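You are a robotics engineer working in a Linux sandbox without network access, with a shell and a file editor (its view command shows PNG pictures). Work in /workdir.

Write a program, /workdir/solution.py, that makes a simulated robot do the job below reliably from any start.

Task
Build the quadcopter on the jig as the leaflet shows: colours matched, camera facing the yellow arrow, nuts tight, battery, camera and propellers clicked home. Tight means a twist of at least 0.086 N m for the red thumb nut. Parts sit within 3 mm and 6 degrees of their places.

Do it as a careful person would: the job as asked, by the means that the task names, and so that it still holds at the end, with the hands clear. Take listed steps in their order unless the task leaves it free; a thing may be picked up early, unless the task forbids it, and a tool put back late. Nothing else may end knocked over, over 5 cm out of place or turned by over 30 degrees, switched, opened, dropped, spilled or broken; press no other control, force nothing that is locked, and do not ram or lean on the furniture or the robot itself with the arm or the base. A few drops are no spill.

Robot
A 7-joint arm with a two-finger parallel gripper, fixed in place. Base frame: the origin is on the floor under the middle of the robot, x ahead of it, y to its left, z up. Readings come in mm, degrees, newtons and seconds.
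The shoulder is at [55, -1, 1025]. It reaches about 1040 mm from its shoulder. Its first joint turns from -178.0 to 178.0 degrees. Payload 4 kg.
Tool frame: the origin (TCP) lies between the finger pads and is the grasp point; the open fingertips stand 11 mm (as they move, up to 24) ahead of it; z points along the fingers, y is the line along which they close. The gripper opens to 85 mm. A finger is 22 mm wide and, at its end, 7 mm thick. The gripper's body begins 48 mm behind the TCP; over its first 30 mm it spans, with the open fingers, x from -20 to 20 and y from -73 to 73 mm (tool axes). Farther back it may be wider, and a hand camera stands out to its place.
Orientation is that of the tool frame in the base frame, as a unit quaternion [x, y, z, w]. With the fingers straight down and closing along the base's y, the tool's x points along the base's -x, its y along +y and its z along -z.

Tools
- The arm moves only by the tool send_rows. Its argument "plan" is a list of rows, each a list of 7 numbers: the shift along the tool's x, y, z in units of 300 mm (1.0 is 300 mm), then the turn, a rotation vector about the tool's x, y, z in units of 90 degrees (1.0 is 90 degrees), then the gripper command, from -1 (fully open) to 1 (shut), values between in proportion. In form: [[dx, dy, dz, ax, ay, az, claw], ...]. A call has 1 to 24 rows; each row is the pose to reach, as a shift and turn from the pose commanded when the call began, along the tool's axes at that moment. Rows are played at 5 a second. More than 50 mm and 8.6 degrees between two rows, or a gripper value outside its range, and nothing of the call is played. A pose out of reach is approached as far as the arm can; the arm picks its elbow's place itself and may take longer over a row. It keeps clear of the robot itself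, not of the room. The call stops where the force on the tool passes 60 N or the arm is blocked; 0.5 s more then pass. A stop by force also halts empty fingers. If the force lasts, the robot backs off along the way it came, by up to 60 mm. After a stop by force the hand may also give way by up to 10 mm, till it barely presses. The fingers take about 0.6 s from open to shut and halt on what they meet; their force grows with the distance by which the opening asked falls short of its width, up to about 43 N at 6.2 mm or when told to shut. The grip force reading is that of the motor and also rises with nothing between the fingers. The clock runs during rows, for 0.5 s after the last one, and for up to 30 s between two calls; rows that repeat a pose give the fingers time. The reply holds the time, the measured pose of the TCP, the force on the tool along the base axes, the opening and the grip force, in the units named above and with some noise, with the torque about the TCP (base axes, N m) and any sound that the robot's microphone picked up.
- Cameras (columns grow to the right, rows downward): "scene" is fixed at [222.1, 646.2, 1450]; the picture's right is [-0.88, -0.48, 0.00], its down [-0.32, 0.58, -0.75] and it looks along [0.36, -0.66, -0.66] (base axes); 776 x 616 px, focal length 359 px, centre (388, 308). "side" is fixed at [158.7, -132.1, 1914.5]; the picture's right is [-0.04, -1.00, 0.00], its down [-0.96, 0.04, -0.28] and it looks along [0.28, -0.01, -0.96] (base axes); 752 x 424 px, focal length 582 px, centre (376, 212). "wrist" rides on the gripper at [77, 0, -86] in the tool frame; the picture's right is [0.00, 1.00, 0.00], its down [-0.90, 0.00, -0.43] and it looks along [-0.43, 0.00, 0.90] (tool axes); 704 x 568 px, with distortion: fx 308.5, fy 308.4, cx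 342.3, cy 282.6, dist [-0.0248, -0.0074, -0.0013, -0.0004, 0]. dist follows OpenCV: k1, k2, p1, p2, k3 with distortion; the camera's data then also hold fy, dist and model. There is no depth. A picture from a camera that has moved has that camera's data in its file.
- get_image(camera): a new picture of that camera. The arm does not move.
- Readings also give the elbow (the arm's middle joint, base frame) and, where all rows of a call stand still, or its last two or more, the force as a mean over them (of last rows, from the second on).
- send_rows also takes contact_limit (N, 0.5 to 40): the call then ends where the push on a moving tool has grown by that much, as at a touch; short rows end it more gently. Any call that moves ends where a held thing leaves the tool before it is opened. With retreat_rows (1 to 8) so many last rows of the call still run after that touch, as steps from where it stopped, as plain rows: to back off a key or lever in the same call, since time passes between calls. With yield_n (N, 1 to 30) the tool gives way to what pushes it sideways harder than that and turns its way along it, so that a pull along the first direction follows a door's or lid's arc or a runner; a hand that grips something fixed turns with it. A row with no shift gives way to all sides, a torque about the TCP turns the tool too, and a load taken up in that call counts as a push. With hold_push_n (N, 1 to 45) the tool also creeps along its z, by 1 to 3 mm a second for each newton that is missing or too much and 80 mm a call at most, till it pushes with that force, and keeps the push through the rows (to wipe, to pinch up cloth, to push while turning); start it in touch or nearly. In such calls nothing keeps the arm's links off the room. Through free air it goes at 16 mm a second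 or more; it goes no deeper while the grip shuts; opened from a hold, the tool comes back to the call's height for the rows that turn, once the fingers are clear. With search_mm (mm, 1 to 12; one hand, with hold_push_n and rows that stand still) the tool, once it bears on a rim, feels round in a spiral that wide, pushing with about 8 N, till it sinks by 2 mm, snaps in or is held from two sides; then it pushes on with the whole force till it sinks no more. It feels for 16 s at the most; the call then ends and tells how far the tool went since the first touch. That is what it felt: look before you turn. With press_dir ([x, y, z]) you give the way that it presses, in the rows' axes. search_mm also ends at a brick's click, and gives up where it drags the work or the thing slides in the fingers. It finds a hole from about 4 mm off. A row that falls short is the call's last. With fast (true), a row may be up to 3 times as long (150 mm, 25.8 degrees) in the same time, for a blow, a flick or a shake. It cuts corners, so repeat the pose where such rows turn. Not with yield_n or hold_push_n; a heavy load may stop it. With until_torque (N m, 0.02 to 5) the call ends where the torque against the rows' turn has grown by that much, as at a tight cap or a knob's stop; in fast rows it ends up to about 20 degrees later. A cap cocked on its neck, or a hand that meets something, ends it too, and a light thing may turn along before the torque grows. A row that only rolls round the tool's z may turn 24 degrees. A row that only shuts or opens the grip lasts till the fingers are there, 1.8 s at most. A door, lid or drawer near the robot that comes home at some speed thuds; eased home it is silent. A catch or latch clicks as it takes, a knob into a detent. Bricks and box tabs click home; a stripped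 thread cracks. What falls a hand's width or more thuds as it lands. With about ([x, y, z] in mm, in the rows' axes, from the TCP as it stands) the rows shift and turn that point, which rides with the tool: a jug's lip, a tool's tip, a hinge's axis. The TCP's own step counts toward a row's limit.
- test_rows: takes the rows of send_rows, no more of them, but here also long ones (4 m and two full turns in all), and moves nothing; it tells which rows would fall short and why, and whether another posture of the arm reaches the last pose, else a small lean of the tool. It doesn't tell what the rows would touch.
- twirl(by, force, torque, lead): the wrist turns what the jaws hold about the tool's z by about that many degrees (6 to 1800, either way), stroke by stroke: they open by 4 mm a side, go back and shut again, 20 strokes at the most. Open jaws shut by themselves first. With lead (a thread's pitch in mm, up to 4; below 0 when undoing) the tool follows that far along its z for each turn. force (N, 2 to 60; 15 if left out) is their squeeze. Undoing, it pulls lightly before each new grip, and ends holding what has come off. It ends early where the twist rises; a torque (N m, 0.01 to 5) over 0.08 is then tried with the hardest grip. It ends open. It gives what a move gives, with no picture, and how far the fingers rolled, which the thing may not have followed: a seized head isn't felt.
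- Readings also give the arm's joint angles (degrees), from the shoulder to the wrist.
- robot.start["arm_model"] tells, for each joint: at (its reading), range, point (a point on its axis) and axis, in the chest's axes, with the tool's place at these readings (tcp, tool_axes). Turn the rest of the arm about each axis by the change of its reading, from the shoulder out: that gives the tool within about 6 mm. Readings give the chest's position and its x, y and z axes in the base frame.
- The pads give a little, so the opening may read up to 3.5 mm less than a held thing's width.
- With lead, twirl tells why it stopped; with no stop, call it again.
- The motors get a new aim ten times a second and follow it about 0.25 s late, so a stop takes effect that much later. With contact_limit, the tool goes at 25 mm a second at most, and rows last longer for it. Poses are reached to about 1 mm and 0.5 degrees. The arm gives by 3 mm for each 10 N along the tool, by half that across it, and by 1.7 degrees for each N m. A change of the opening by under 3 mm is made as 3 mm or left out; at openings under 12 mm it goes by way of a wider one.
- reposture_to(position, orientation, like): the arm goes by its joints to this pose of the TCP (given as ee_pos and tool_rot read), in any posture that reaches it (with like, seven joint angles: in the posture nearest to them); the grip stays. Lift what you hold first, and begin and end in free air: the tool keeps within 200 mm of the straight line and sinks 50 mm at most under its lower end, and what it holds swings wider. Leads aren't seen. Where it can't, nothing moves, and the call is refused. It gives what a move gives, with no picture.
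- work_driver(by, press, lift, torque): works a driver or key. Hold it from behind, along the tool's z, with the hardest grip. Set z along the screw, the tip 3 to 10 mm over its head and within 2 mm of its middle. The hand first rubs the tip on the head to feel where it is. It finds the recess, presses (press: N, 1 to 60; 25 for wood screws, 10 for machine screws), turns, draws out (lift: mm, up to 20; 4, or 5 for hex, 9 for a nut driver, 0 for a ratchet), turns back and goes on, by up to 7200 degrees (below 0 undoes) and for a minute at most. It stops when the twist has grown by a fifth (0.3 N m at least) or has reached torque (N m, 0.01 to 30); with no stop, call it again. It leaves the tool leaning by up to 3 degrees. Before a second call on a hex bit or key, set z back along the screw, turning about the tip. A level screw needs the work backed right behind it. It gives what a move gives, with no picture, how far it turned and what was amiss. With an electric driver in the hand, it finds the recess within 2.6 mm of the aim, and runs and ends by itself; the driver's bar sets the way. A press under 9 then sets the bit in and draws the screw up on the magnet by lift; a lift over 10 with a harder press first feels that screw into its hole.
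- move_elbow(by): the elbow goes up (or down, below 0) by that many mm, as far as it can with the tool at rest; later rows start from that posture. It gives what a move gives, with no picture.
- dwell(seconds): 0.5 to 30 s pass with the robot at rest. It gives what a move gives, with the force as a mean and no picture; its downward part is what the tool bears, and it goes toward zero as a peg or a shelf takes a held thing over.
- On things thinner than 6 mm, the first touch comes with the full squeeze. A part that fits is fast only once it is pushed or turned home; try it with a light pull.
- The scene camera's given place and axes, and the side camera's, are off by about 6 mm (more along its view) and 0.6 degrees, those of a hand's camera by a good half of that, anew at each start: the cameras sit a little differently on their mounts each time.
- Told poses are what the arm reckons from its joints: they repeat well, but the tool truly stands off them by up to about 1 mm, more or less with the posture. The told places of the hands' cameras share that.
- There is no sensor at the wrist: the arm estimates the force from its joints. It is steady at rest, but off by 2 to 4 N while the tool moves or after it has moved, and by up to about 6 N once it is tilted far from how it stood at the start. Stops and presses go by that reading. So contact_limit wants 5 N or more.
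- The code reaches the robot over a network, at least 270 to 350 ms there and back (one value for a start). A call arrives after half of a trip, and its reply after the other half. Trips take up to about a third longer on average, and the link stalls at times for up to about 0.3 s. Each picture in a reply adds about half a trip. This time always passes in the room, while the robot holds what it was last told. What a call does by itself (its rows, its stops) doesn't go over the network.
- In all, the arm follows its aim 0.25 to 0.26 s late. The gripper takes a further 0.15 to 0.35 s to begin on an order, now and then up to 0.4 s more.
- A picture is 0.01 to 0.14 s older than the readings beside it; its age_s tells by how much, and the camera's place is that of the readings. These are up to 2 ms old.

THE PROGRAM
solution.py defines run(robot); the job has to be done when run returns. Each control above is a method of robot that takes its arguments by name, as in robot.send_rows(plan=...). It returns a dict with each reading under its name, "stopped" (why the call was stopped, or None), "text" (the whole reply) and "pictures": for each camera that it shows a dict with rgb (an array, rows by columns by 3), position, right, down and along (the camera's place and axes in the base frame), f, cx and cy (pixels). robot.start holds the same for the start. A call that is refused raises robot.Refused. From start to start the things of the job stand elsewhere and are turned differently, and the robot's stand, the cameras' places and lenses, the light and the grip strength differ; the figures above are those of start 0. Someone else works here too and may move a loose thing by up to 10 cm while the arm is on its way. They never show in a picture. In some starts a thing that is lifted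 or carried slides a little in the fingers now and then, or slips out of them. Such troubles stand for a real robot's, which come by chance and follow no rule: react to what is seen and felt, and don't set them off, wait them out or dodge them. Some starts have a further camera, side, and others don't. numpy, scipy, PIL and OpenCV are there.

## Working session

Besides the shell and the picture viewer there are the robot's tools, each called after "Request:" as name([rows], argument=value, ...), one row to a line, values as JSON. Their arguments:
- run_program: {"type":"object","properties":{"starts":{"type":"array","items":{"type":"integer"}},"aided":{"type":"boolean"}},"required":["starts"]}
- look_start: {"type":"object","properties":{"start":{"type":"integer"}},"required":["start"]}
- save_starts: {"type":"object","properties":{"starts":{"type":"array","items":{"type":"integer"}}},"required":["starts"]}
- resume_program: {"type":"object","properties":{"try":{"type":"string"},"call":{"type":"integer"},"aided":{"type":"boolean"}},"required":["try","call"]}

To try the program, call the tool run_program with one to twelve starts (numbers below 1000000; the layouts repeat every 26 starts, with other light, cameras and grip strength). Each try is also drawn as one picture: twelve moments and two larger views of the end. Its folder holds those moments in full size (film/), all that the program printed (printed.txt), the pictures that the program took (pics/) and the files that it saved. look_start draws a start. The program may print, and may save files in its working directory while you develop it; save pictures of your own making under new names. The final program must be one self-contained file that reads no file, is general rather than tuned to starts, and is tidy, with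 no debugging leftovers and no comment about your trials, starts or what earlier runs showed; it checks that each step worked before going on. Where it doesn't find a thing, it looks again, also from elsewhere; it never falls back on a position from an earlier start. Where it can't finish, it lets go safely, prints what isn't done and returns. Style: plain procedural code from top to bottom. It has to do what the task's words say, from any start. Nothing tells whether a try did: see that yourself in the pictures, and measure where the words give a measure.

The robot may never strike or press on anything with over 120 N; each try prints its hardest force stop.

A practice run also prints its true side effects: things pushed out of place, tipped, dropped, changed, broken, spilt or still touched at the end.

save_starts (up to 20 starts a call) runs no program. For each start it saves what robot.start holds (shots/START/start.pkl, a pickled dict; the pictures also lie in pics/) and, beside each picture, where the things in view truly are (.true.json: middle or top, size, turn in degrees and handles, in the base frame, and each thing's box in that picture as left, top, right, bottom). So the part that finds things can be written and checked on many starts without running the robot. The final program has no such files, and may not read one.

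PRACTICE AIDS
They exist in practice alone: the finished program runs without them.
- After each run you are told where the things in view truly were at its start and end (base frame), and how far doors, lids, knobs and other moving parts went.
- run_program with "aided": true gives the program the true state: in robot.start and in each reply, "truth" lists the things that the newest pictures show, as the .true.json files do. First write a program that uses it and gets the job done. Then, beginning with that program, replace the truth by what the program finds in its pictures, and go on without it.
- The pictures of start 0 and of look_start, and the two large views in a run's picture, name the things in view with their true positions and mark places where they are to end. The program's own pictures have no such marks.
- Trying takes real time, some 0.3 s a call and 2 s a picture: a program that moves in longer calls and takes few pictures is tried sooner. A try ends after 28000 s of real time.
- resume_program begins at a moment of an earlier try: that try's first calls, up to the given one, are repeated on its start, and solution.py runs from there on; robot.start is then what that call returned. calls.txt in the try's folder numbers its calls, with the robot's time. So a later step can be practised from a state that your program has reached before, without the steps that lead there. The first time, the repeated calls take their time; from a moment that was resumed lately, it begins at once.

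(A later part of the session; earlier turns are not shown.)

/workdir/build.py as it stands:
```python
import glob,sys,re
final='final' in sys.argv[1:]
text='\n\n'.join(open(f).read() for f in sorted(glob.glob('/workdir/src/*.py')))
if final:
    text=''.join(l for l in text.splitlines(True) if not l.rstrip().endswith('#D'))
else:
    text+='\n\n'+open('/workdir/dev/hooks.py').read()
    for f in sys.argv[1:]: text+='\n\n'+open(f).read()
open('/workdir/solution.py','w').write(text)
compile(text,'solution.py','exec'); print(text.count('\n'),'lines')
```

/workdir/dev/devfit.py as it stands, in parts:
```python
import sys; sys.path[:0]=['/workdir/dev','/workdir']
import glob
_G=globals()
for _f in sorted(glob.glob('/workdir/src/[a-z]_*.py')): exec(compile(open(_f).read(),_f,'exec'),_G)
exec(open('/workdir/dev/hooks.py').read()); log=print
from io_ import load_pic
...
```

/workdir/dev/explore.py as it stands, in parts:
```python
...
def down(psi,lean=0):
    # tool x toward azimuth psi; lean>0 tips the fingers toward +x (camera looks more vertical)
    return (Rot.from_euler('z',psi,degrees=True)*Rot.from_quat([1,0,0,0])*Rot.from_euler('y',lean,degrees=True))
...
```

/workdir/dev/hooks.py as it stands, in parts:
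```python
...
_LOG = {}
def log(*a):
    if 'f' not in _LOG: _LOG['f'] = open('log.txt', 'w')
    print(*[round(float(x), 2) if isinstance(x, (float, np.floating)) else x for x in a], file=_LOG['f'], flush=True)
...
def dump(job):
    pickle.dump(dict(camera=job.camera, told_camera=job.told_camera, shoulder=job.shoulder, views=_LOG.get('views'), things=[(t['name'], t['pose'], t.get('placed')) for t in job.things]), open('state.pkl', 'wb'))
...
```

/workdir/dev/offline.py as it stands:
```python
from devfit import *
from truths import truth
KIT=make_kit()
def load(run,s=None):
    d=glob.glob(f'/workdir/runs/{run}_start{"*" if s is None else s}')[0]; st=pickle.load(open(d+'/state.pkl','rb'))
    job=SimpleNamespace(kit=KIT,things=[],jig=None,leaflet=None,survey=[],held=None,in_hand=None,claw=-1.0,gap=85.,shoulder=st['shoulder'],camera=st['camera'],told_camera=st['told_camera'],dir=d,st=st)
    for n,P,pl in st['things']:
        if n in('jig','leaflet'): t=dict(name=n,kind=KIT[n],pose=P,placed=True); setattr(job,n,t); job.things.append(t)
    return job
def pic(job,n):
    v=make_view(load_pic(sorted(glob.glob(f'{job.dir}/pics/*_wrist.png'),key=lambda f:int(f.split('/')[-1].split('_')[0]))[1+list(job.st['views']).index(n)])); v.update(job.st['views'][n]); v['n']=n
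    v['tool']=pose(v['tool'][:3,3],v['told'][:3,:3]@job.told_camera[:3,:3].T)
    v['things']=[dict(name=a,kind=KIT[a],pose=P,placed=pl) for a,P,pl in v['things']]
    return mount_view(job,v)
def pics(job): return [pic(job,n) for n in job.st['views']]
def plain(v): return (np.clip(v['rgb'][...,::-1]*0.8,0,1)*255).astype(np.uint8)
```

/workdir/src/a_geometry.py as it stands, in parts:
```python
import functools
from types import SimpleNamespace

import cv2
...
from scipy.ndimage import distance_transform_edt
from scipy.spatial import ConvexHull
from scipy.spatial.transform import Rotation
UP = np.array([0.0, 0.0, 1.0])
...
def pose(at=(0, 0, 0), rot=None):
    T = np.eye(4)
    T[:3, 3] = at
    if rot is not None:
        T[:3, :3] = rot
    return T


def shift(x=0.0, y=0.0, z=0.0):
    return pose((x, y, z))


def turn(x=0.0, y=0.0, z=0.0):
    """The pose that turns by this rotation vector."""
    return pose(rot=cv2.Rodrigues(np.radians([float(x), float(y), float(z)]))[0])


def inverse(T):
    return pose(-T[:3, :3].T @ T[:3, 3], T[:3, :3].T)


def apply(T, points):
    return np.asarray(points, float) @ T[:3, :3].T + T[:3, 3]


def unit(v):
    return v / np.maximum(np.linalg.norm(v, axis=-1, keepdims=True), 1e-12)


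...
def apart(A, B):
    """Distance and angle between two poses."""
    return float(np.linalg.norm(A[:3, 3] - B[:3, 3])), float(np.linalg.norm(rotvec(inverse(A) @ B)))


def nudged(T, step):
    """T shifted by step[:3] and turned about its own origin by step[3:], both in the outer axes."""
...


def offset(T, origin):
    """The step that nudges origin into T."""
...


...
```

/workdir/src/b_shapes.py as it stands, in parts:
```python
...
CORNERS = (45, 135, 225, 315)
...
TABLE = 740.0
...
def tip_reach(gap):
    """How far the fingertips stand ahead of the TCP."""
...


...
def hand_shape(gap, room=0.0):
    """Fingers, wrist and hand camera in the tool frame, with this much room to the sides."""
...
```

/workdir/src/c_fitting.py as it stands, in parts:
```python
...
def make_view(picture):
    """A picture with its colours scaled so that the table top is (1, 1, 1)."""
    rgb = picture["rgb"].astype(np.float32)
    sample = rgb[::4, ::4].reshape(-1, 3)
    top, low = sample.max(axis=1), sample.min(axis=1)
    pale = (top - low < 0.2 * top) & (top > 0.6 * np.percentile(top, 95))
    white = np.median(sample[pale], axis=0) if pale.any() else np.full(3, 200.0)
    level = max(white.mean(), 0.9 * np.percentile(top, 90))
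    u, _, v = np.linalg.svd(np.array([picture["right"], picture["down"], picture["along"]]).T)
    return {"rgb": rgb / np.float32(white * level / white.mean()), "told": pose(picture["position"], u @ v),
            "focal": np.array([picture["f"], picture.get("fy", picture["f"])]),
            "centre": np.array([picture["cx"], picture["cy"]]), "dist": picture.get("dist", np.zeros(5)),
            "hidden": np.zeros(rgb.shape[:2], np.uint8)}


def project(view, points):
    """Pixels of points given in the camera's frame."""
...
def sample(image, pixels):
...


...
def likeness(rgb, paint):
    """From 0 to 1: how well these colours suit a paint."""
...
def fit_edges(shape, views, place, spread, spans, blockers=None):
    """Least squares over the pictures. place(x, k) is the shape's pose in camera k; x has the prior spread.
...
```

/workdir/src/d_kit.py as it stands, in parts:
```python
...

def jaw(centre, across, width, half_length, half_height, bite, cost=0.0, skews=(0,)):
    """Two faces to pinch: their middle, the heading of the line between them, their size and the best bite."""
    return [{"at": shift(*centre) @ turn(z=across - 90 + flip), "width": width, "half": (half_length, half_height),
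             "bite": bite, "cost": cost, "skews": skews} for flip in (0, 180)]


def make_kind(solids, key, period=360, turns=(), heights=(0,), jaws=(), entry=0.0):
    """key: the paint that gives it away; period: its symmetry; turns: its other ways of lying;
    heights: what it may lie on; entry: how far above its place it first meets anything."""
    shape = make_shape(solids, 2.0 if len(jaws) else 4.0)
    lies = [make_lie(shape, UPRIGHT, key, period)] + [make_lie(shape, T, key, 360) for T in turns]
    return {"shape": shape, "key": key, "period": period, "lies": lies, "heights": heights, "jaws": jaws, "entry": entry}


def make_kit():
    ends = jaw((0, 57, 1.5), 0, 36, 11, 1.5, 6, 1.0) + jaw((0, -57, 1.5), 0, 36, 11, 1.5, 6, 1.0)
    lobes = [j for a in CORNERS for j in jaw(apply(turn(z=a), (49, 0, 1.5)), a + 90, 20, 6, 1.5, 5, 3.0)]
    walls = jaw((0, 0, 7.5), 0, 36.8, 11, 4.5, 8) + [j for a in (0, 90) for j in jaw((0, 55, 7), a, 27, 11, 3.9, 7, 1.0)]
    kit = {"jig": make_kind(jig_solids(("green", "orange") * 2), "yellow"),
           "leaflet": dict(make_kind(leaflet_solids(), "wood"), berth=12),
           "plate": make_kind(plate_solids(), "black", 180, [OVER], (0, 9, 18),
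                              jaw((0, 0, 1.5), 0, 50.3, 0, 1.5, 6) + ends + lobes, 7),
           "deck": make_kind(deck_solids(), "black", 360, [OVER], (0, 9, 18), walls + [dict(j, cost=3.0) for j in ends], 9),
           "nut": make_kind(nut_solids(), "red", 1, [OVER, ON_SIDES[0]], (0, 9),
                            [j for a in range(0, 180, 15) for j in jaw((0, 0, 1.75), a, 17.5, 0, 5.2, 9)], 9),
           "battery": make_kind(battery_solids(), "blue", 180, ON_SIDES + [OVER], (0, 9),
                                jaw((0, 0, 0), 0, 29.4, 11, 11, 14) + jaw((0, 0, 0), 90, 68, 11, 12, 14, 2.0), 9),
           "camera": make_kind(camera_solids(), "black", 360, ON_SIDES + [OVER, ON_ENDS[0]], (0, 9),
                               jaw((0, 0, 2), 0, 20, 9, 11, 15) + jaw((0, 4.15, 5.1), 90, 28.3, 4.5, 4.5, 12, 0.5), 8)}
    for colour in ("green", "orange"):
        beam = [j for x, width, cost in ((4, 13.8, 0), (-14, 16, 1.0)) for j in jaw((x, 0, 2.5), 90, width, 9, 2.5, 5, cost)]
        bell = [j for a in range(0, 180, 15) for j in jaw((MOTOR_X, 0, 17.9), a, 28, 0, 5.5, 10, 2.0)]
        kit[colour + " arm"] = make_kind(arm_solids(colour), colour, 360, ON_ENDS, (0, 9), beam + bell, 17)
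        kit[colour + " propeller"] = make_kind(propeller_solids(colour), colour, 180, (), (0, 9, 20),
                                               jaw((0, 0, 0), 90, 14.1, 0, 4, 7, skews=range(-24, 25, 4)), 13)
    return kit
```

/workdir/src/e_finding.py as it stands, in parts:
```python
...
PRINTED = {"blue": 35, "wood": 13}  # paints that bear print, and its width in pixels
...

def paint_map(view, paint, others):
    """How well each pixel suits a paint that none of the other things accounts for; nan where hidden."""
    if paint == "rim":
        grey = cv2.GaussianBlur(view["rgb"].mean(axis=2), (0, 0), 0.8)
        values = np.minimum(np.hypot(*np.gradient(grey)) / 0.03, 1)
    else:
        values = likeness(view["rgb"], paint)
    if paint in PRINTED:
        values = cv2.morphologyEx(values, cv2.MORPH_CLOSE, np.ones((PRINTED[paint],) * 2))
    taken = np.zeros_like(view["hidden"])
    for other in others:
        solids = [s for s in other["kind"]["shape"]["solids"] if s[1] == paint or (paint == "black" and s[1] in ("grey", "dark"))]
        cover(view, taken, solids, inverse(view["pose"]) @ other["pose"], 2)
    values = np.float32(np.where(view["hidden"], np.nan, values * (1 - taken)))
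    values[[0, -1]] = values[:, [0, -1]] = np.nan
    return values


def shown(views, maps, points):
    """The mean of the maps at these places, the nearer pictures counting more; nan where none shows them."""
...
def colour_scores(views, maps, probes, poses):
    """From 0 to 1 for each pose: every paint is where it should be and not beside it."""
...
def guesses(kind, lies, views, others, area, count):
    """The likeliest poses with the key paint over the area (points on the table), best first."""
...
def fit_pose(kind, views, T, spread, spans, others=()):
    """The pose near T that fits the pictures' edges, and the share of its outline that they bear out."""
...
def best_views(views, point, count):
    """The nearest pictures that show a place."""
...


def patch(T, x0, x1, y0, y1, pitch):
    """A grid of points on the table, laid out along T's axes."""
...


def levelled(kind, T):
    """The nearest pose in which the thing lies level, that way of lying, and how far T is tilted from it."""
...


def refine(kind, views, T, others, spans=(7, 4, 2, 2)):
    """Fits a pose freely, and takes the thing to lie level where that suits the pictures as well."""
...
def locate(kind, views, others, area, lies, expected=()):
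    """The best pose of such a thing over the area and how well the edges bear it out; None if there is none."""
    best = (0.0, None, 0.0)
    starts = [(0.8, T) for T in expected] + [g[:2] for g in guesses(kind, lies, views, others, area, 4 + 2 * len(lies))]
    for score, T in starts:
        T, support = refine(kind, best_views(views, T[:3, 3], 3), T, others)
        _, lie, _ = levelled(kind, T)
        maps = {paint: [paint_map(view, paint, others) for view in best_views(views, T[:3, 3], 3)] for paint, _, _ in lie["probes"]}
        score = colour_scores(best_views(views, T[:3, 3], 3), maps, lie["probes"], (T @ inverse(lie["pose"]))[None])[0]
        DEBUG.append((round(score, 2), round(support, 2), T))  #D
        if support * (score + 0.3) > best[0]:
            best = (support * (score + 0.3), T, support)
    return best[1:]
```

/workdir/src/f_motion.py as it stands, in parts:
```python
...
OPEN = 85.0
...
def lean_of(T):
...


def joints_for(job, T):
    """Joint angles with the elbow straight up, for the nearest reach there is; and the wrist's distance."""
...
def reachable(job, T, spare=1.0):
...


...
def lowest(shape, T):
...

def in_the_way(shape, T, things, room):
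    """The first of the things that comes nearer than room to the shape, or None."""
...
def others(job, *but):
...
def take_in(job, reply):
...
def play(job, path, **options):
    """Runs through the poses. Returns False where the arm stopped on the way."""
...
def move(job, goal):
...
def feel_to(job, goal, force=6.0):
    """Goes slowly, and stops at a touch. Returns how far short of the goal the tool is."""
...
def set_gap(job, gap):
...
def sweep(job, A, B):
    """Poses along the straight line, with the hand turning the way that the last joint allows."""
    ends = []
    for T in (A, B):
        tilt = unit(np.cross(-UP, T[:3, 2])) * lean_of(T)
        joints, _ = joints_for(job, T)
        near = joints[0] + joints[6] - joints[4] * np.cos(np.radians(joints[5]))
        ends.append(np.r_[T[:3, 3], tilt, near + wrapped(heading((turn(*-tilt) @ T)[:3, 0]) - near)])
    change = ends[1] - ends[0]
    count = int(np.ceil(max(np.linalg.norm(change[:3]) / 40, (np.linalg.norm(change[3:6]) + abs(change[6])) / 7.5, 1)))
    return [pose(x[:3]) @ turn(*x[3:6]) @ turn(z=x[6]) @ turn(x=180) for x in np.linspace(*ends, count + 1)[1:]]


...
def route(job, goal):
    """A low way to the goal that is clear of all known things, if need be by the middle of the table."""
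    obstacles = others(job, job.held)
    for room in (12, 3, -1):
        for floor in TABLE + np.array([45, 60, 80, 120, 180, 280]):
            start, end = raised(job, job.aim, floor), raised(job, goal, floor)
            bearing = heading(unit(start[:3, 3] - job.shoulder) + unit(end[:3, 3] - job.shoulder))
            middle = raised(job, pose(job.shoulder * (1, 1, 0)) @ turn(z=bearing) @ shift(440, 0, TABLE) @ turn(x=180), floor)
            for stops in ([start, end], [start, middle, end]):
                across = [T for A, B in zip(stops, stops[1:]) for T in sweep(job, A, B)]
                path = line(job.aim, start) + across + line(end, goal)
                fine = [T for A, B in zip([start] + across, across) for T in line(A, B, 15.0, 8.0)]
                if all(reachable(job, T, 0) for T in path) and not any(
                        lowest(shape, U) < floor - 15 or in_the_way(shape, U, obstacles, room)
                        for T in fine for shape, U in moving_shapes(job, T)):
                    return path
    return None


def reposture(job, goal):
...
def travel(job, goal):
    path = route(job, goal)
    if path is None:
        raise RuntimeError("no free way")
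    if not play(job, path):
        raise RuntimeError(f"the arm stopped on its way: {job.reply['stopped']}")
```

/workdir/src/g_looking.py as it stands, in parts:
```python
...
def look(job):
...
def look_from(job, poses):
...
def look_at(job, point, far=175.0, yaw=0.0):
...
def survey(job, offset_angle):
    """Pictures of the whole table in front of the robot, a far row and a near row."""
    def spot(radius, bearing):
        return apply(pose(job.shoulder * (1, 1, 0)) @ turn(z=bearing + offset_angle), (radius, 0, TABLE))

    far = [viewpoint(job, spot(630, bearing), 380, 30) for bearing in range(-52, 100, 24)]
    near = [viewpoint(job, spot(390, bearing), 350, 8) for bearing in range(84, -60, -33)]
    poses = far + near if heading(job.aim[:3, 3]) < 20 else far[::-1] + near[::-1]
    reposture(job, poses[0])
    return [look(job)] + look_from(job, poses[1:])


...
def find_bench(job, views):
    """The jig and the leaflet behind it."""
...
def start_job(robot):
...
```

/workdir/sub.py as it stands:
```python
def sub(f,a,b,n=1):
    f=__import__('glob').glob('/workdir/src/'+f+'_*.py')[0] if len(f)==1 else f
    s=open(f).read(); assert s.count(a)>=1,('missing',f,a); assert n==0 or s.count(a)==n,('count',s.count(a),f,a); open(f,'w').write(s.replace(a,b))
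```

```bash
cd /workdir && python - <<'E'
from sub import sub
sub('e','''def paint_map(view, paint, others):
    """How well each pixel suits a paint that none of the other things accounts for; nan where hidden."""
    if paint == "rim":
        grey = cv2.GaussianBlur(view["rgb"].mean(axis=2), (0, 0), 0.8)
        values = np.minimum(np.hypot(*np.gradient(grey)) / 0.03, 1)
    else:
        values = likeness(view["rgb"], paint)
    if paint in PRINTED:
        values = cv2.morphologyEx(values, cv2.MORPH_CLOSE, np.ones((PRINTED[paint],) * 2))
    taken = np.zeros_like(view["hidden"])
''','''def paint_map(view, paint, others=()):
    """How well each pixel suits a paint that none of the other things accounts for; nan where hidden."""
    if paint not in view["paints"]:
        if paint == "rim":
            grey = cv2.GaussianBlur(view["rgb"].mean(axis=2), (0, 0), 0.8)
            values = np.minimum(np.hypot(*np.gradient(grey)) / 0.03, 1)
        else:
            values = likeness(view["rgb"], paint)
        if paint in PRINTED:
            values = cv2.morphologyEx(values, cv2.MORPH_CLOSE, np.ones((PRINTED[paint],) * 2))
        view["paints"][paint] = np.uint8(255 * values)
    taken = np.zeros_like(view["hidden"])
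''')
sub('e','''    values = np.float32(np.where(view["hidden"], np.nan, values * (1 - taken)))
''','''    values = np.float32(view["paints"][paint] * (1 - taken)) / 255
    values[view["hidden"] > 0] = np.nan
''')
sub('c','''            "hidden": np.zeros(rgb.shape[:2], np.uint8)}''','''            "hidden": np.zeros(rgb.shape[:2], np.uint8), "paints": {}}''')
sub('e','''        T, support = refine(kind, best_views(views, T[:3, 3], 3), T, others)
        _, lie, _ = levelled(kind, T)
        maps = {paint: [paint_map(view, paint, others) for view in best_views(views, T[:3, 3], 3)] for paint, _, _ in lie["probes"]}
        score = colour_scores(best_views(views, T[:3, 3], 3), maps, lie["probes"], (T @ inverse(lie["pose"]))[None])[0]
''','''        near = best_views(views, T[:3, 3], 3)
        T, support = refine(kind, near, T, others)
        _, lie, _ = levelled(kind, T)
        maps = {paint: [paint_map(view, paint, others) for view in near] for paint, _, _ in lie["probes"]}
        score = colour_scores(near, maps, lie["probes"], (T @ inverse(lie["pose"]))[None])[0]
''')
sub('e','''    starts = [(0.8, T) for T in expected] + [g[:2] for g in guesses(kind, lies, views, others, area, 4 + 2 * len(lies))]
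    for score, T in starts:''','''    for T in list(expected) + [guess[1] for guess in guesses(kind, lies, views, others, area, 4 + 2 * len(lies))]:''')
s=open('src/d_kit.py').read()
a=s.index('def jaw('); b=s.index('def make_kind')
s=s[:a]+'''def jaw(centre, across, width, half_length, half_height, bite, cost=0.0, skews=(0,)):
    """The grips on two faces, given their middle, the heading of the line between them, their size and the best bite.

    A grip is the tool's pose in the thing's frame. With skew, the pads meet the faces at an angle."""
    grips = []
    for flip, pitch, skew in itertools.product((0, 180), range(-180, 180, 5), skews):
        sine, cosine, askew = np.abs(np.sin(np.radians([pitch, 90 - pitch, skew])))
        gap = width + 1.6 * half_height * askew
        depth = bite - half_height * cosine - half_length * sine + width / 2 * askew
        hand = shift(*centre) @ turn(z=across - 90 + flip) @ turn(y=pitch) @ turn(x=180 + skew)
        grips.append({"tool": hand @ shift(z=depth - tip_reach(gap)), "gap": gap, "bite": bite, "centre": centre,
                      "cost": cost + abs(skew) / 5 - 0.01 * inverse(hand)[0, 3]})
    return grips


'''+s[b:]
s=s.replace('jaws=()','grips=()').replace('len(jaws)','len(grips)').replace('"jaws": jaws','"grips": grips')
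s=s.replace('''    lobes = [j for a in CORNERS for j in jaw(apply(turn(z=a), (49, 0, 1.5)), a + 90, 20, 6, 1.5, 5, 3.0)]
''','''    studs = [j for a in range(0, 360, 90) for j in jaw(apply(turn(z=a), (0, 30, 10)), a, 65, 0, 6.5, 11, 3.0)]
''').replace('ends + lobes','ends + studs').replace('dict(j, cost=3.0)','dict(j, cost=j["cost"] + 2)')
s=s.replace('a, 17.5, 0, 5.2, 9)','a, 17.5, 0, 5.2, 8)')
open('src/d_kit.py','w').write(s)
sub('a','import functools\n','import functools\nimport itertools\n')
sub('a','import ConvexHull','import ConvexHull, cKDTree')
sub('f','''    for T in (A, B):
        tilt = unit(np.cross(-UP, T[:3, 2])) * lean_of(T)
        joints, _ = joints_for(job, T)
''','''    for T in (A, B):
        tilt = unit(np.cross(-UP, T[:3, 2])) * lean_of(T)
        joints = job.reply["joint angles"] if apart(T, job.tool)[1] < 1 and T is A else joints_for(job, T)[0]
''')
sub('f','''    path = route(job, goal)
    if path is None:
        raise RuntimeError("no free way")
    if not play(job, path):
        raise RuntimeError(f"the arm stopped on its way: {job.reply['stopped']}")
''','''    path = route(job, goal)
    if path is None:
        raise RuntimeError("no free way")
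    for first in range(0, len(path), 18):
        if not play(job, path[first:first + 18]):
            raise RuntimeError(f"the arm stopped on its way: {job.reply['stopped']}")
        if abs(job.reply["joint angles"][2]) > 25:
            take_in(job, job.robot.move_elbow(by=150))
''')
sub('f','''                if all(reachable(job, T, 0) for T in path) and''','''                if all(reachable(job, T, 0) for T in path[2:]) and''')
sub('g','''    reposture(job, poses[0])
    return [look(job)] + look_from(job, poses[1:])''','''    return look_from(job, poses)''')
E
cat > src/h_planning.py <<'E'
# ---------------------------------------------------------------- choosing a grip

HOVER = 40.0
FITS = ((9.0, 2.5, 0.0), (5.0, 0.5, 2.0))  # how much wider the fingers open, room beside them, cost


def lifted(T, height):
    return shift(z=height) @ T


def clash(thing, grip, P, obstacles):
    """What is in the hand's way when it takes or leaves the thing at pose P: a thing, "table" or None."""
    tool = P @ grip["tool"]
    wide, shut = hand_shape(round(min(grip["open"], OPEN)), grip["room"]), hand_shape(round(grip["gap"]), grip["room"])
    if lowest(shut, tool) < TABLE + 0.7:
        return "table"
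    for shape, T, more in ((wide, tool, [dict(thing, pose=P)]), (shut, tool, []), (wide, tool @ shift(z=-15), []),
                           (wide, tool @ shift(z=-HOVER), []), (shut, lifted(tool, 25), [])):
        hit = in_the_way(shape, T, more + obstacles, 0.7)
        if hit:
            return hit
    return None


def over_it(thing, P, obstacles, heights, room):
    """A loose thing that is in the way when the thing goes straight up from P."""
    loose = [t for t in obstacles if not t["placed"]]
    return next(filter(None, (in_the_way(thing["kind"]["shape"], lifted(P, h), loose, room) for h in heights)), None)


def wood_risk(job, thing, grip, maps):
    """The cost of fingertips that go down over the wooden racks and rests."""
    half, reach = grip["open"] / 2, tip_reach(grip["gap"])
    tips = [(x, side * y, reach) for x in (-12, 0, 12) for y in (grip["gap"] / 2 + 1, half + 8) for side in (-1, 1)]
    points = apply(thing["pose"] @ grip["tool"], tips)
    risky = (points[:, 2] < TABLE + 18.5) & (np.abs(apply(inverse(job.jig["pose"]), points)[:, :2]).max(axis=1) > 126)
    for view, values in maps:
        risky &= ~(sample(values, project(view, apply(inverse(view["pose"]), points))) < 0.5)
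    lie = levelled(thing["kind"], thing["pose"])[1]
    under = apply(lie["pose"] @ grip["tool"], tips)[:, 2] < 0.3
    return 3.0 * risky.any() + 4.0 * (risky & under).any()


def plan_grip(job, thing, goals, obstacles, steepest=56.0):
    """The best grip that suits both where the thing lies and one of the goals, with that goal; or None."""
    grips, P = thing["kind"]["grips"], thing["pose"]
    tools = np.array([grip["tool"] for grip in grips])
    leans = np.degrees(np.arccos(np.clip([-tools[:, :3, 2] @ T[2, :3] for T in [P] + goals], -1, 1)))
    costs = [grip["cost"] + 4 * thing["tried"].count(tuple(grip["centre"])) for grip in grips] + leans[0] / 30 + leans[1:] / 12
    costs[(leans[0] > 56) | (leans[1:] > steepest)] = np.inf
    maps = [(view, paint_map(view, "wood")) for view in thing["views"]]

    @functools.lru_cache(maxsize=None)
    def strain(place, index):
        T = ([P] + goals)[place] @ tools[index]
        if not all(reachable(job, U) for U in (T, T @ shift(z=-HOVER))) or not reachable(job, lifted(T, 30), 0.5):
            return np.inf
        return (joints_for(job, T)[0][6] / 150) ** 2

    def variant(index, fit, back):
        grip = grips[index]
        return dict(grip, tool=grip["tool"] @ shift(z=-back), open=grip["gap"] + fit[0], room=fit[1])

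    @functools.lru_cache(maxsize=None)
    def taking(*choice):
        return np.inf if clash(thing, variant(*choice), P, obstacles) else wood_risk(job, thing, variant(*choice), maps)

    best, least, budget = None, np.inf, 1500
    for g, index in zip(*np.unravel_index(np.argsort(costs, axis=None), costs.shape)):
        if costs[g, index] >= least or budget < 0:
            break
        bite = grips[index]["bite"]
        backs = np.linspace(0, bite - max(2.0, 0.45 * bite), 7)
        if strain(0, index) == np.inf or taking(index, FITS[1], backs[-1]) == np.inf or strain(g + 1, index) == np.inf:
            continue
        budget -= 1
        if clash(thing, variant(index, FITS[1], backs[-1]), goals[g], obstacles):
            continue
        for fit, back in itertools.product(FITS, backs):
            cost = costs[g, index] + strain(0, index) + strain(g + 1, index) + fit[2] + 3 * back / bite
            if cost < least and cost + taking(index, fit, back) < least and not clash(thing, variant(index, fit, back), goals[g], obstacles):
                best, least = (variant(index, fit, back), goals[g]), cost + taking(index, fit, back)
    log("plan", thing["name"], least, budget, best and (best[0]["centre"], best[0]["room"], lean_of(P @ best[0]["tool"]), lean_of(best[1] @ best[0]["tool"])))  #D
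    return best


def parking_places(job, thing, lie):
    """Poses on bare table, well within reach, for a thing that has to be put down."""
    points = patch(job.jig["pose"], -600, 600, -400, 300, 6)
    bare = shown(job.survey, [paint_map(view, "white") for view in job.survey], points) > 0.7
    taken = [apply(t["pose"], t["kind"]["shape"]["rim"]) for t in others(job, thing)]
    tree = cKDTree(np.vstack([points[~bare]] + taken)[:, :2])
    shape = thing["kind"]["shape"]
    spots = points[bare]
    room = tree.query(spots[:, :2])[0]
    radius = np.linalg.norm((spots - job.shoulder)[:, :2], axis=1)
    costs = (np.linalg.norm(spots - thing["pose"][:3, 3], axis=1) / 6 + np.linalg.norm(spots - job.jig["pose"][:3, 3], axis=1) / 8
             + 3 * np.maximum(0.5 * shape["radius"] + 50 - room, 0) + np.maximum(np.abs(radius - 500) - 100, 0))
    places = []
    for _ in range(4):
        spot = spots[costs.argmin()]
        costs[np.linalg.norm(spots - spot, axis=1) < 70] = np.inf
        poses = [pose(spot) @ turn(z=yaw) @ lie["pose"] for yaw in range(0, 360, 20)]
        places += [T for T in poses if tree.query(apply(T, shape["corners"])[:, :2])[0].min() > 12]
    return places
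E
cat > src/i_handling.py <<'E'
# ---------------------------------------------------------------- keeping track of the loose things

SURE, SEEN = 0.5, 0.3  # shares of a thing's outline that lie on edges in the pictures


def around(point, half, pitch=3.0):
    return patch(pose(point), -half, half, -half, half, pitch)


def usual_lies(thing):
    """Things lie upright, except for those that are at ease on their sides, until they have been dropped."""
    return thing["kind"]["lies"][:None if thing["dropped"] or thing["name"] in ("camera", "nut") else 1]


def take_stock(job, views):
    """Finds every part whose place isn't known."""
    area = patch(job.jig["pose"], -590, 590, -360, 215, 3.5)
    for thing in job.things:
        if thing["pose"] is None:
            T, support = locate(thing["kind"], views, others(job), area, usual_lies(thing))
            log("stock", thing["name"], support, T is not None and T[:3, 3])  #D
            if support > SEEN:
                thing["pose"] = T


def check_neighbours(job, thing, views):
    for other in others(job, thing):
        if not other["placed"] and apart(other["pose"], thing["pose"])[0] < 150:
            seeing = best_views(views, other["pose"][:3, 3], 3)
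            if len(seeing) > 1:
                T, support = refine(other["kind"], seeing, other["pose"], others(job, other))
                if support > SURE + 0.1:
                    other["pose"] = T


def inspect(job, thing):
    """Measures where a loose thing lies from close by, and looks farther round if it isn't there."""
    kind = thing["kind"]
    for far, yaw, half in ((175, 0, 130), (175, 70, 130), (290, -60, 230), (175, 0, 130)):
        point = thing["pose"][:3, 3]
        views = look_at(job, point, far + kind["shape"]["radius"] / 3, yaw)
        if not views:
            continue
        rest = others(job, thing)
        T, support = locate(kind, views, rest, around(point, 15, 2.0), usual_lies(thing), [thing["pose"]])
        if support < SURE + 0.1:
            T, support = locate(kind, views, rest, around(point, half), kind["lies"], [T] if support else [])
        log("inspect", thing["name"], support, T is not None and (offset(T, thing["pose"]), T[:3, 3], levelled(kind, T)[2]))  #D
        if support > SURE:
            shifted = apart(T, thing["pose"])[0]
            thing["pose"], thing["views"] = T, views
            if shifted < 45 and far < 200:
                check_neighbours(job, thing, views)
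                return
    thing["pose"] = None
    raise RuntimeError(f"the {thing['name']} isn't where it was")


# ---------------------------------------------------------------- taking and putting down

def gripping(job, grip):
    return -5 < job.gap - grip["gap"] < 2.5


def pick_up(job, thing, grip):
    kind = thing["kind"]
    travel(job, thing["pose"] @ grip["tool"] @ shift(z=-HOVER))
    view, rest = look(job), others(job, thing)
    T, _ = refine(kind, thing["views"] + [view], thing["pose"], rest, (3, 2, 2))
    here, support = fit_pose(kind, [view], T, (1, 1, 0.2, 0.05, 0.05, 1), (5, 3, 2), rest)
    log("hover", thing["name"], support, offset(T, thing["pose"]), offset(here, T))  #D
    if support < SEEN or apart(here, thing["pose"])[0] > 3:
        raise RuntimeError(f"the {thing['name']} has moved")
    thing["pose"] = here
    at = here @ grip["tool"]
    at = lifted(at, max(TABLE + 0.6 - lowest(hand_shape(round(grip["gap"])), at), 0))
    set_gap(job, grip["open"])
    move(job, at @ shift(z=-HOVER + 2))
    short = feel_to(job, at)
    if job.reply["stopped"]:
        move(job, job.aim @ shift(z=-0.6))
    if short < 1.2:
        set_gap(job, 0)
    log("grip", thing["name"], short, job.gap, grip["gap"], offset(job.tool, at))  #D
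    if short >= 1.2 or not gripping(job, grip):
        thing["tried"].append(tuple(grip["centre"]))
        let_go(job, max(job.gap + 7, grip["open"]))
        raise RuntimeError(f"no grip on the {thing['name']}")
    off = apply(inverse(job.tool) @ here, grip["centre"])[1]
    job.held, job.grip, job.in_hand = thing, grip, shift(y=-off) @ inverse(job.tool) @ here
    feel_to(job, lifted(job.aim, 14), 15)
    move(job, lifted(job.aim, 16))
    check_hold(job)


def check_hold(job):
    if not gripping(job, job.grip) and job.gap < 3:
        raise RuntimeError(f"the {job.held['name']} slipped out")


def let_go(job, gap):
    """Opens the fingers and draws them back."""
    set_gap(job, gap)
    if job.held:
        job.held["pose"] = job.tool @ job.in_hand
        job.held = None
    move(job, job.aim @ shift(z=-HOVER))


def see_in_hand(job, view):
    """Measures how the thing sits in the fingers. Returns how far it has slid."""
    shape, before = job.held["kind"]["shape"], job.in_hand
    pivot = pose(apply(before, job.grip["centre"]))
    camera = inverse(job.camera)

    def slid(x):
        return nudged(pivot, x) @ inverse(pivot) @ before

    def fit(spread, spans):
        x, support, _ = fit_edges(shape, [view], lambda x, k: camera @ slid(x), spread, spans)
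        log("in hand", job.held["name"], support, x)  #D
        return x, support

    x, support = fit((0.15, 0.15, 0.05, 0.05, 0.1, 0.1), (4, 3, 2))
    free_x, free_support = fit((3, 0.2, 3, 0.3, 5, 0.5), (14, 8, 4, 2, 2))
    if free_support > support + 0.08:
        x, support = free_x, free_support
    job.in_hand = slid(x)
    return support


def put_down(job, goal):
    """Sets the held thing down on the table."""
    travel(job, lifted(goal @ inverse(job.in_hand), 25))
    check_hold(job)
    see_in_hand(job, look(job))
    at = goal @ inverse(job.in_hand)
    move(job, lifted(at, 18))
    feel_to(job, lifted(at, -1.5))
    move(job, lifted(job.aim, 0.5))
    let_go(job, job.grip["open"])


def set_aside(job, thing, depth=0):
    """Puts a thing on bare table, as near to upright as one grip allows."""
    for lie in sorted(thing["kind"]["lies"], key=lambda lie: -lie["pose"][2, 2]):
        if lie["pose"][2, 2] >= thing["pose"][2, 2] - 0.4:
            goal = take(job, thing, parking_places(job, thing, lie), depth)
            if goal is not None:
                put_down(job, goal)
                return
    raise RuntimeError(f"no way to move the {thing['name']}")


def take(job, thing, goals, depth=0, steepest=56.0):
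    """Picks a thing up so that it can go to one of the goals, and returns that goal; None if no grip suits."""
    rest = others(job, thing)
    plan = plan_grip(job, thing, goals, rest, steepest) if goals else None
    blocker = over_it(thing, thing["pose"], rest, (4, 9, 15, 22, 30), -1.0)
    if goals and not plan:
        alone = plan_grip(job, thing, goals, [t for t in rest if t["placed"]], steepest)
        if not alone:
            return None
        blocker = blocker or clash(thing, alone[0], thing["pose"], rest) or clash(thing, *alone, rest)
    elif plan:
        blocker = blocker or over_it(thing, plan[1], rest, (0, 10, 20), 3.0)
    if blocker and depth < 2:
        log("blocker", blocker["name"])  #D
        inspect(job, blocker)
        set_aside(job, blocker, depth + 1)
        raise RuntimeError(f"the {blocker['name']} was in the way")
    if not plan:
        return None
    pick_up(job, thing, plan[0])
    return plan[1]
E
cat > src/j_job.py <<'E'
# ---------------------------------------------------------------- the job

def seats(name, seat):
    """The poses that count as this seat."""
    period = {"nut": 30, "plate": 180, "battery": 180, "green propeller": 180, "orange propeller": 180}.get(name, 360)
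    return [seat @ turn(z=a) for a in range(0, 360, period)]


def line_up(job, base, seat):
    """Holds the thing over its seat, sees how both really stand, and returns the tool's pose for the seat."""
    above = job.held["kind"]["entry"] + 12
    travel(job, lifted(base["pose"] @ seat @ inverse(job.in_hand), above))
    check_hold(job)
    view = look(job)
    see_in_hand(job, view)
    blockers = others(job, base, job.held) + [dict(job.held, pose=view["tool"] @ job.in_hand)]
    B, support = fit_pose(base["kind"], [view], base["pose"], (0.3, 0.3, 0.05, 0.005, 0.005, 0.05), (4, 3, 2), blockers)
    log("base", base["name"], support, offset(B, base["pose"]))  #D
    return (B if support > SEEN else base["pose"]) @ seat @ inverse(job.in_hand)


def lower_onto(job, base, seat):
    at = line_up(job, base, seat)
    move(job, lifted(at, job.held["kind"]["entry"] + 4))
    short = feel_to(job, lifted(at, -2)) - 2
    log("lowered", job.held["name"], short, offset(job.tool, at))  #D
    return at, short


def check_seat(job, thing, goal):
    views = look_at(job, goal[:3, 3])
    T, support = refine(thing["kind"], views, goal, others(job, thing))
    log("seated", thing["name"], support, offset(T, goal))  #D
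    thing["pose"] = T
    return T


def new_job(robot):
    job = start_job(robot)
    find_bench(job, survey(job, 0))
    for name, count in (("green propeller", 2), ("orange propeller", 2), ("green arm", 2), ("orange arm", 2), ("battery", 1),
                        ("nut", 4), ("deck", 1), ("plate", 1), ("camera", 1)):
        job.things += [{"name": name, "kind": job.kit[name], "pose": None, "placed": False, "dropped": False, "tried": [], "views": []}
                       for _ in range(count)]
    take_stock(job, job.survey)
    return job


def fetch(job, name, base, seat, steepest=56.0):
    for attempt in range(6):
        try:
            thing = min((t for t in others(job) if t["name"] == name and not t["placed"]), key=lambda t: apart(t["pose"], job.jig["pose"])[0])
            inspect(job, thing)
            goal = take(job, thing, [base["pose"] @ s for s in seats(name, seat)], 0, steepest)
            if goal is not None:
                return thing, inverse(base["pose"]) @ goal
            set_aside(job, thing)
        except RuntimeError as trouble:
            log("trouble", trouble)  #D
            if job.held:
                raise
E
cat >> dev/hooks.py <<'E'
def save_job(job, name):
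    d = dict(vars(job)); d.pop('robot'); d.pop('kit'); d['n'] = _LOG['n']
    d['survey'] = [dict(v, rgb=np.float16(v['rgb']), paints={}) for v in job.survey]
    for t in job.things: t['views'] = []
    pickle.dump(d, open(name + '.job', 'wb')); log('SAVED', name, _LOG['n'])
def load_job(robot, path):
    import glob
    d = pickle.load(open(glob.glob('/workdir/runs/' + path + '.job')[0], 'rb')); job = SimpleNamespace(robot=robot, kit=make_kit(), **d)
    for v in job.survey: v['rgb'] = np.float32(v['rgb'])
    for t in job.things: t['kind'] = job.kit[t['name']]
    _LOG['n'] = 0
    return job
E
cat > dev/r_first.py <<'E'
def simple(job,name,base,seat):
    thing,seat=fetch(job,name,base,seat)
    at,short=lower_onto(job,base,seat)
    let_go(job,job.grip['open']); thing['placed']=True
    check_seat(job,thing,base['pose']@seat)
    return thing,seat
def run(robot):
    job = new_job(robot)
    plate,seat=simple(job,'plate',job.jig,shift(z=10))
    if seat[0,0]<0: plate['pose']=plate['pose']@turn(z=180)
    for a,c in zip(CORNERS,('green','orange')*2):
        simple(job,c+' arm',plate,turn(z=a)@shift(76,0,3))
    simple(job,'deck',plate,shift(z=8))
    robot.dwell(seconds=0.5); _LOG['n']+=1
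    save_job(job,'deck')
E
python build.py dev/r_first.py
cat > dev/t_plan.py <<'E'
from offline import *
SEAT={'plate':shift(z=10),'deck':shift(z=18),'battery':shift(0,-12,34.1),'camera':shift(0,55,35.4)}
for s in map(int,sys.argv[1:]):
    job=load('008',s); job.survey=pics(job)[:11]; J=job.jig['pose']; print('START',s)
    for n,P in pickle.load(open(f'dev/things_{s}.pkl','rb'))[2:]: job.things.append(dict(name=n,kind=KIT[n],pose=P,placed=False,tried=[],dropped=False,views=best_views(job.survey,P[:3,3],2)))
    C=list(zip(CORNERS,('green','orange')*2))
    steps=[('plate',SEAT['plate'])]+[(c+' arm',turn(z=a)@shift(76,0,13)) for a,c in C]+[('deck',SEAT['deck'])]+[('nut',turn(z=a)@shift(42.43,0,28)) for a,c in C]+[(n,SEAT[n]) for n in('battery','camera')]+[(c+' propeller',turn(z=a)@shift(120,0,40.4)) for a,c in C]
    for n,seat in steps:
        t=[t for t in job.things if t['name']==n and not t['placed']][0]; t0=time.time()
        rest=others(job,t); plan=plan_grip(job,t,[J@x for x in seats(n,seat)],rest,1 if n=='nut' else 56)
        b=[over_it(t,t['pose'],rest,(4,9,15,22,30),-1),over_it(t,J@seat,rest,(0,10,20),3)]
        if any(b): print('    blockers',[x and x['name'] for x in b])
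        if not plan: plan_grip(job,t,parking_places(job,t,t['kind']['lies'][0]),rest)
        if time.time()-t0>3: print('    time',time.time()-t0)
        t['pose']=J@seat; t['placed']=True
E
sed -i 's/log=print$/log=lambda *a: print(re.sub(r"np.float64\\(([^)]*)\\)|(-?\\d+\\.\\d\\d)\\d+",lambda m: m.group(2) or "%.1f"%float(m.group(1))," ".join(map(str,a))))/; s/^import glob$/import glob,re/' dev/devfit.py; python dev/t_plan.py 0 16
```

```text
1377 lines
START 0
plan plate 0.30 1498 ((0, 0, 1.5), 2.5, 4.99, 0.00)
plan green arm 1.52 1489 ((4, 0, 2.5), 2.5, 4.99, 5.00)
plan orange arm 0.90 1493 ((4, 0, 2.5), 2.5, 8.04e-05, 0.00)
plan green arm 2.40 1467 ((44.0, 0, 17.9), 2.5, 0.00, 0.00)
plan orange arm 1.32 1488 ((4, 0, 2.5), 2.5, 5.25e-05, 0.00)
plan deck 3.11 1488 ((0, 0, 7.5), 2.5, 19.25, 9.99)
plan nut 2.11 1490 ((0, 0, 1.75), 0.5, 2.65, 0.00)
plan nut 1.05 1279 ((0, 0, 1.75), 2.5, 2.19e-05, 0.00)
plan nut 0.08 1300 ((0, 0, 1.75), 2.5, 2.57, 0.00)
plan nut 0.00 1280 ((0, 0, 1.75), 2.5, 1.19e-05, 0.00)
plan battery 1.36 1488 ((0, 0, 0), 2.5, 0.00, 0.00)
plan camera 8.66 1496 ((0, 4.15, 5.1), 2.5, 41.98, 50.00)
plan green propeller 1.22 1497 ((0, 0, 0), 2.5, 4.99, 4.99)
plan orange propeller 1.52 1496 ((0, 0, 0), 2.5, 4.99, 5.00)
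plan green propeller 1.15 1499 ((0, 0, 0), 2.5, 4.99, 4.99)
plan orange propeller 1.30 1496 ((0, 0, 0), 2.5, 4.99, 5.00)
START 16
plan plate 2.36 1480 ((0, 57, 1.5), 2.5, 6.71, 0.01)
plan green arm 1.20 1490 ((4, 0, 2.5), 2.5, 0.00, 0.01)
plan orange arm 1.34 1488 ((4, 0, 2.5), 2.5, 0.00, 0.01)
plan green arm 1.23 1488 ((4, 0, 2.5), 2.5, 0.31, 0.01)
plan orange arm 1.47 1486 ((4, 0, 2.5), 2.5, 7.53e-05, 0.01)
plan deck 0.52 1499 ((0, 55, 7), 2.5, 0.00, 0.01)
plan nut inf 1500 None
plan nut 0.58 325 ((0, 0, 1.75), 2.5, 4.99, 4.99)
    time 3.3080694675445557
plan nut 1.13 1438 ((0, 0, 1.75), 2.5, 1.52e-05, 0.01)
plan nut 0.01 1279 ((0, 0, 1.75), 2.5, 1.20e-06, 0.01)
plan nut inf 1500 None
plan nut 1.17 972 ((0, 0, 1.75), 2.5, 9.99, 10.00)
plan battery 6.39 1496 ((0, 0, 0), 2.5, 30.00, 30.00)
plan camera inf 1500 None
plan camera inf 1500 None
plan green propeller 3.76 1449 ((0, 0, 0), 2.5, 15.00, 14.99)
plan orange propeller 0.56 1496 ((0, 0, 0), 2.5, 0.00, 0.01)
plan green propeller 0.08 1496 ((0, 0, 0), 2.5, 6.59e-05, 0.01)
plan orange propeller 1.92 1482 ((0, 0, 0), 2.5, 4.99, 4.98)
```

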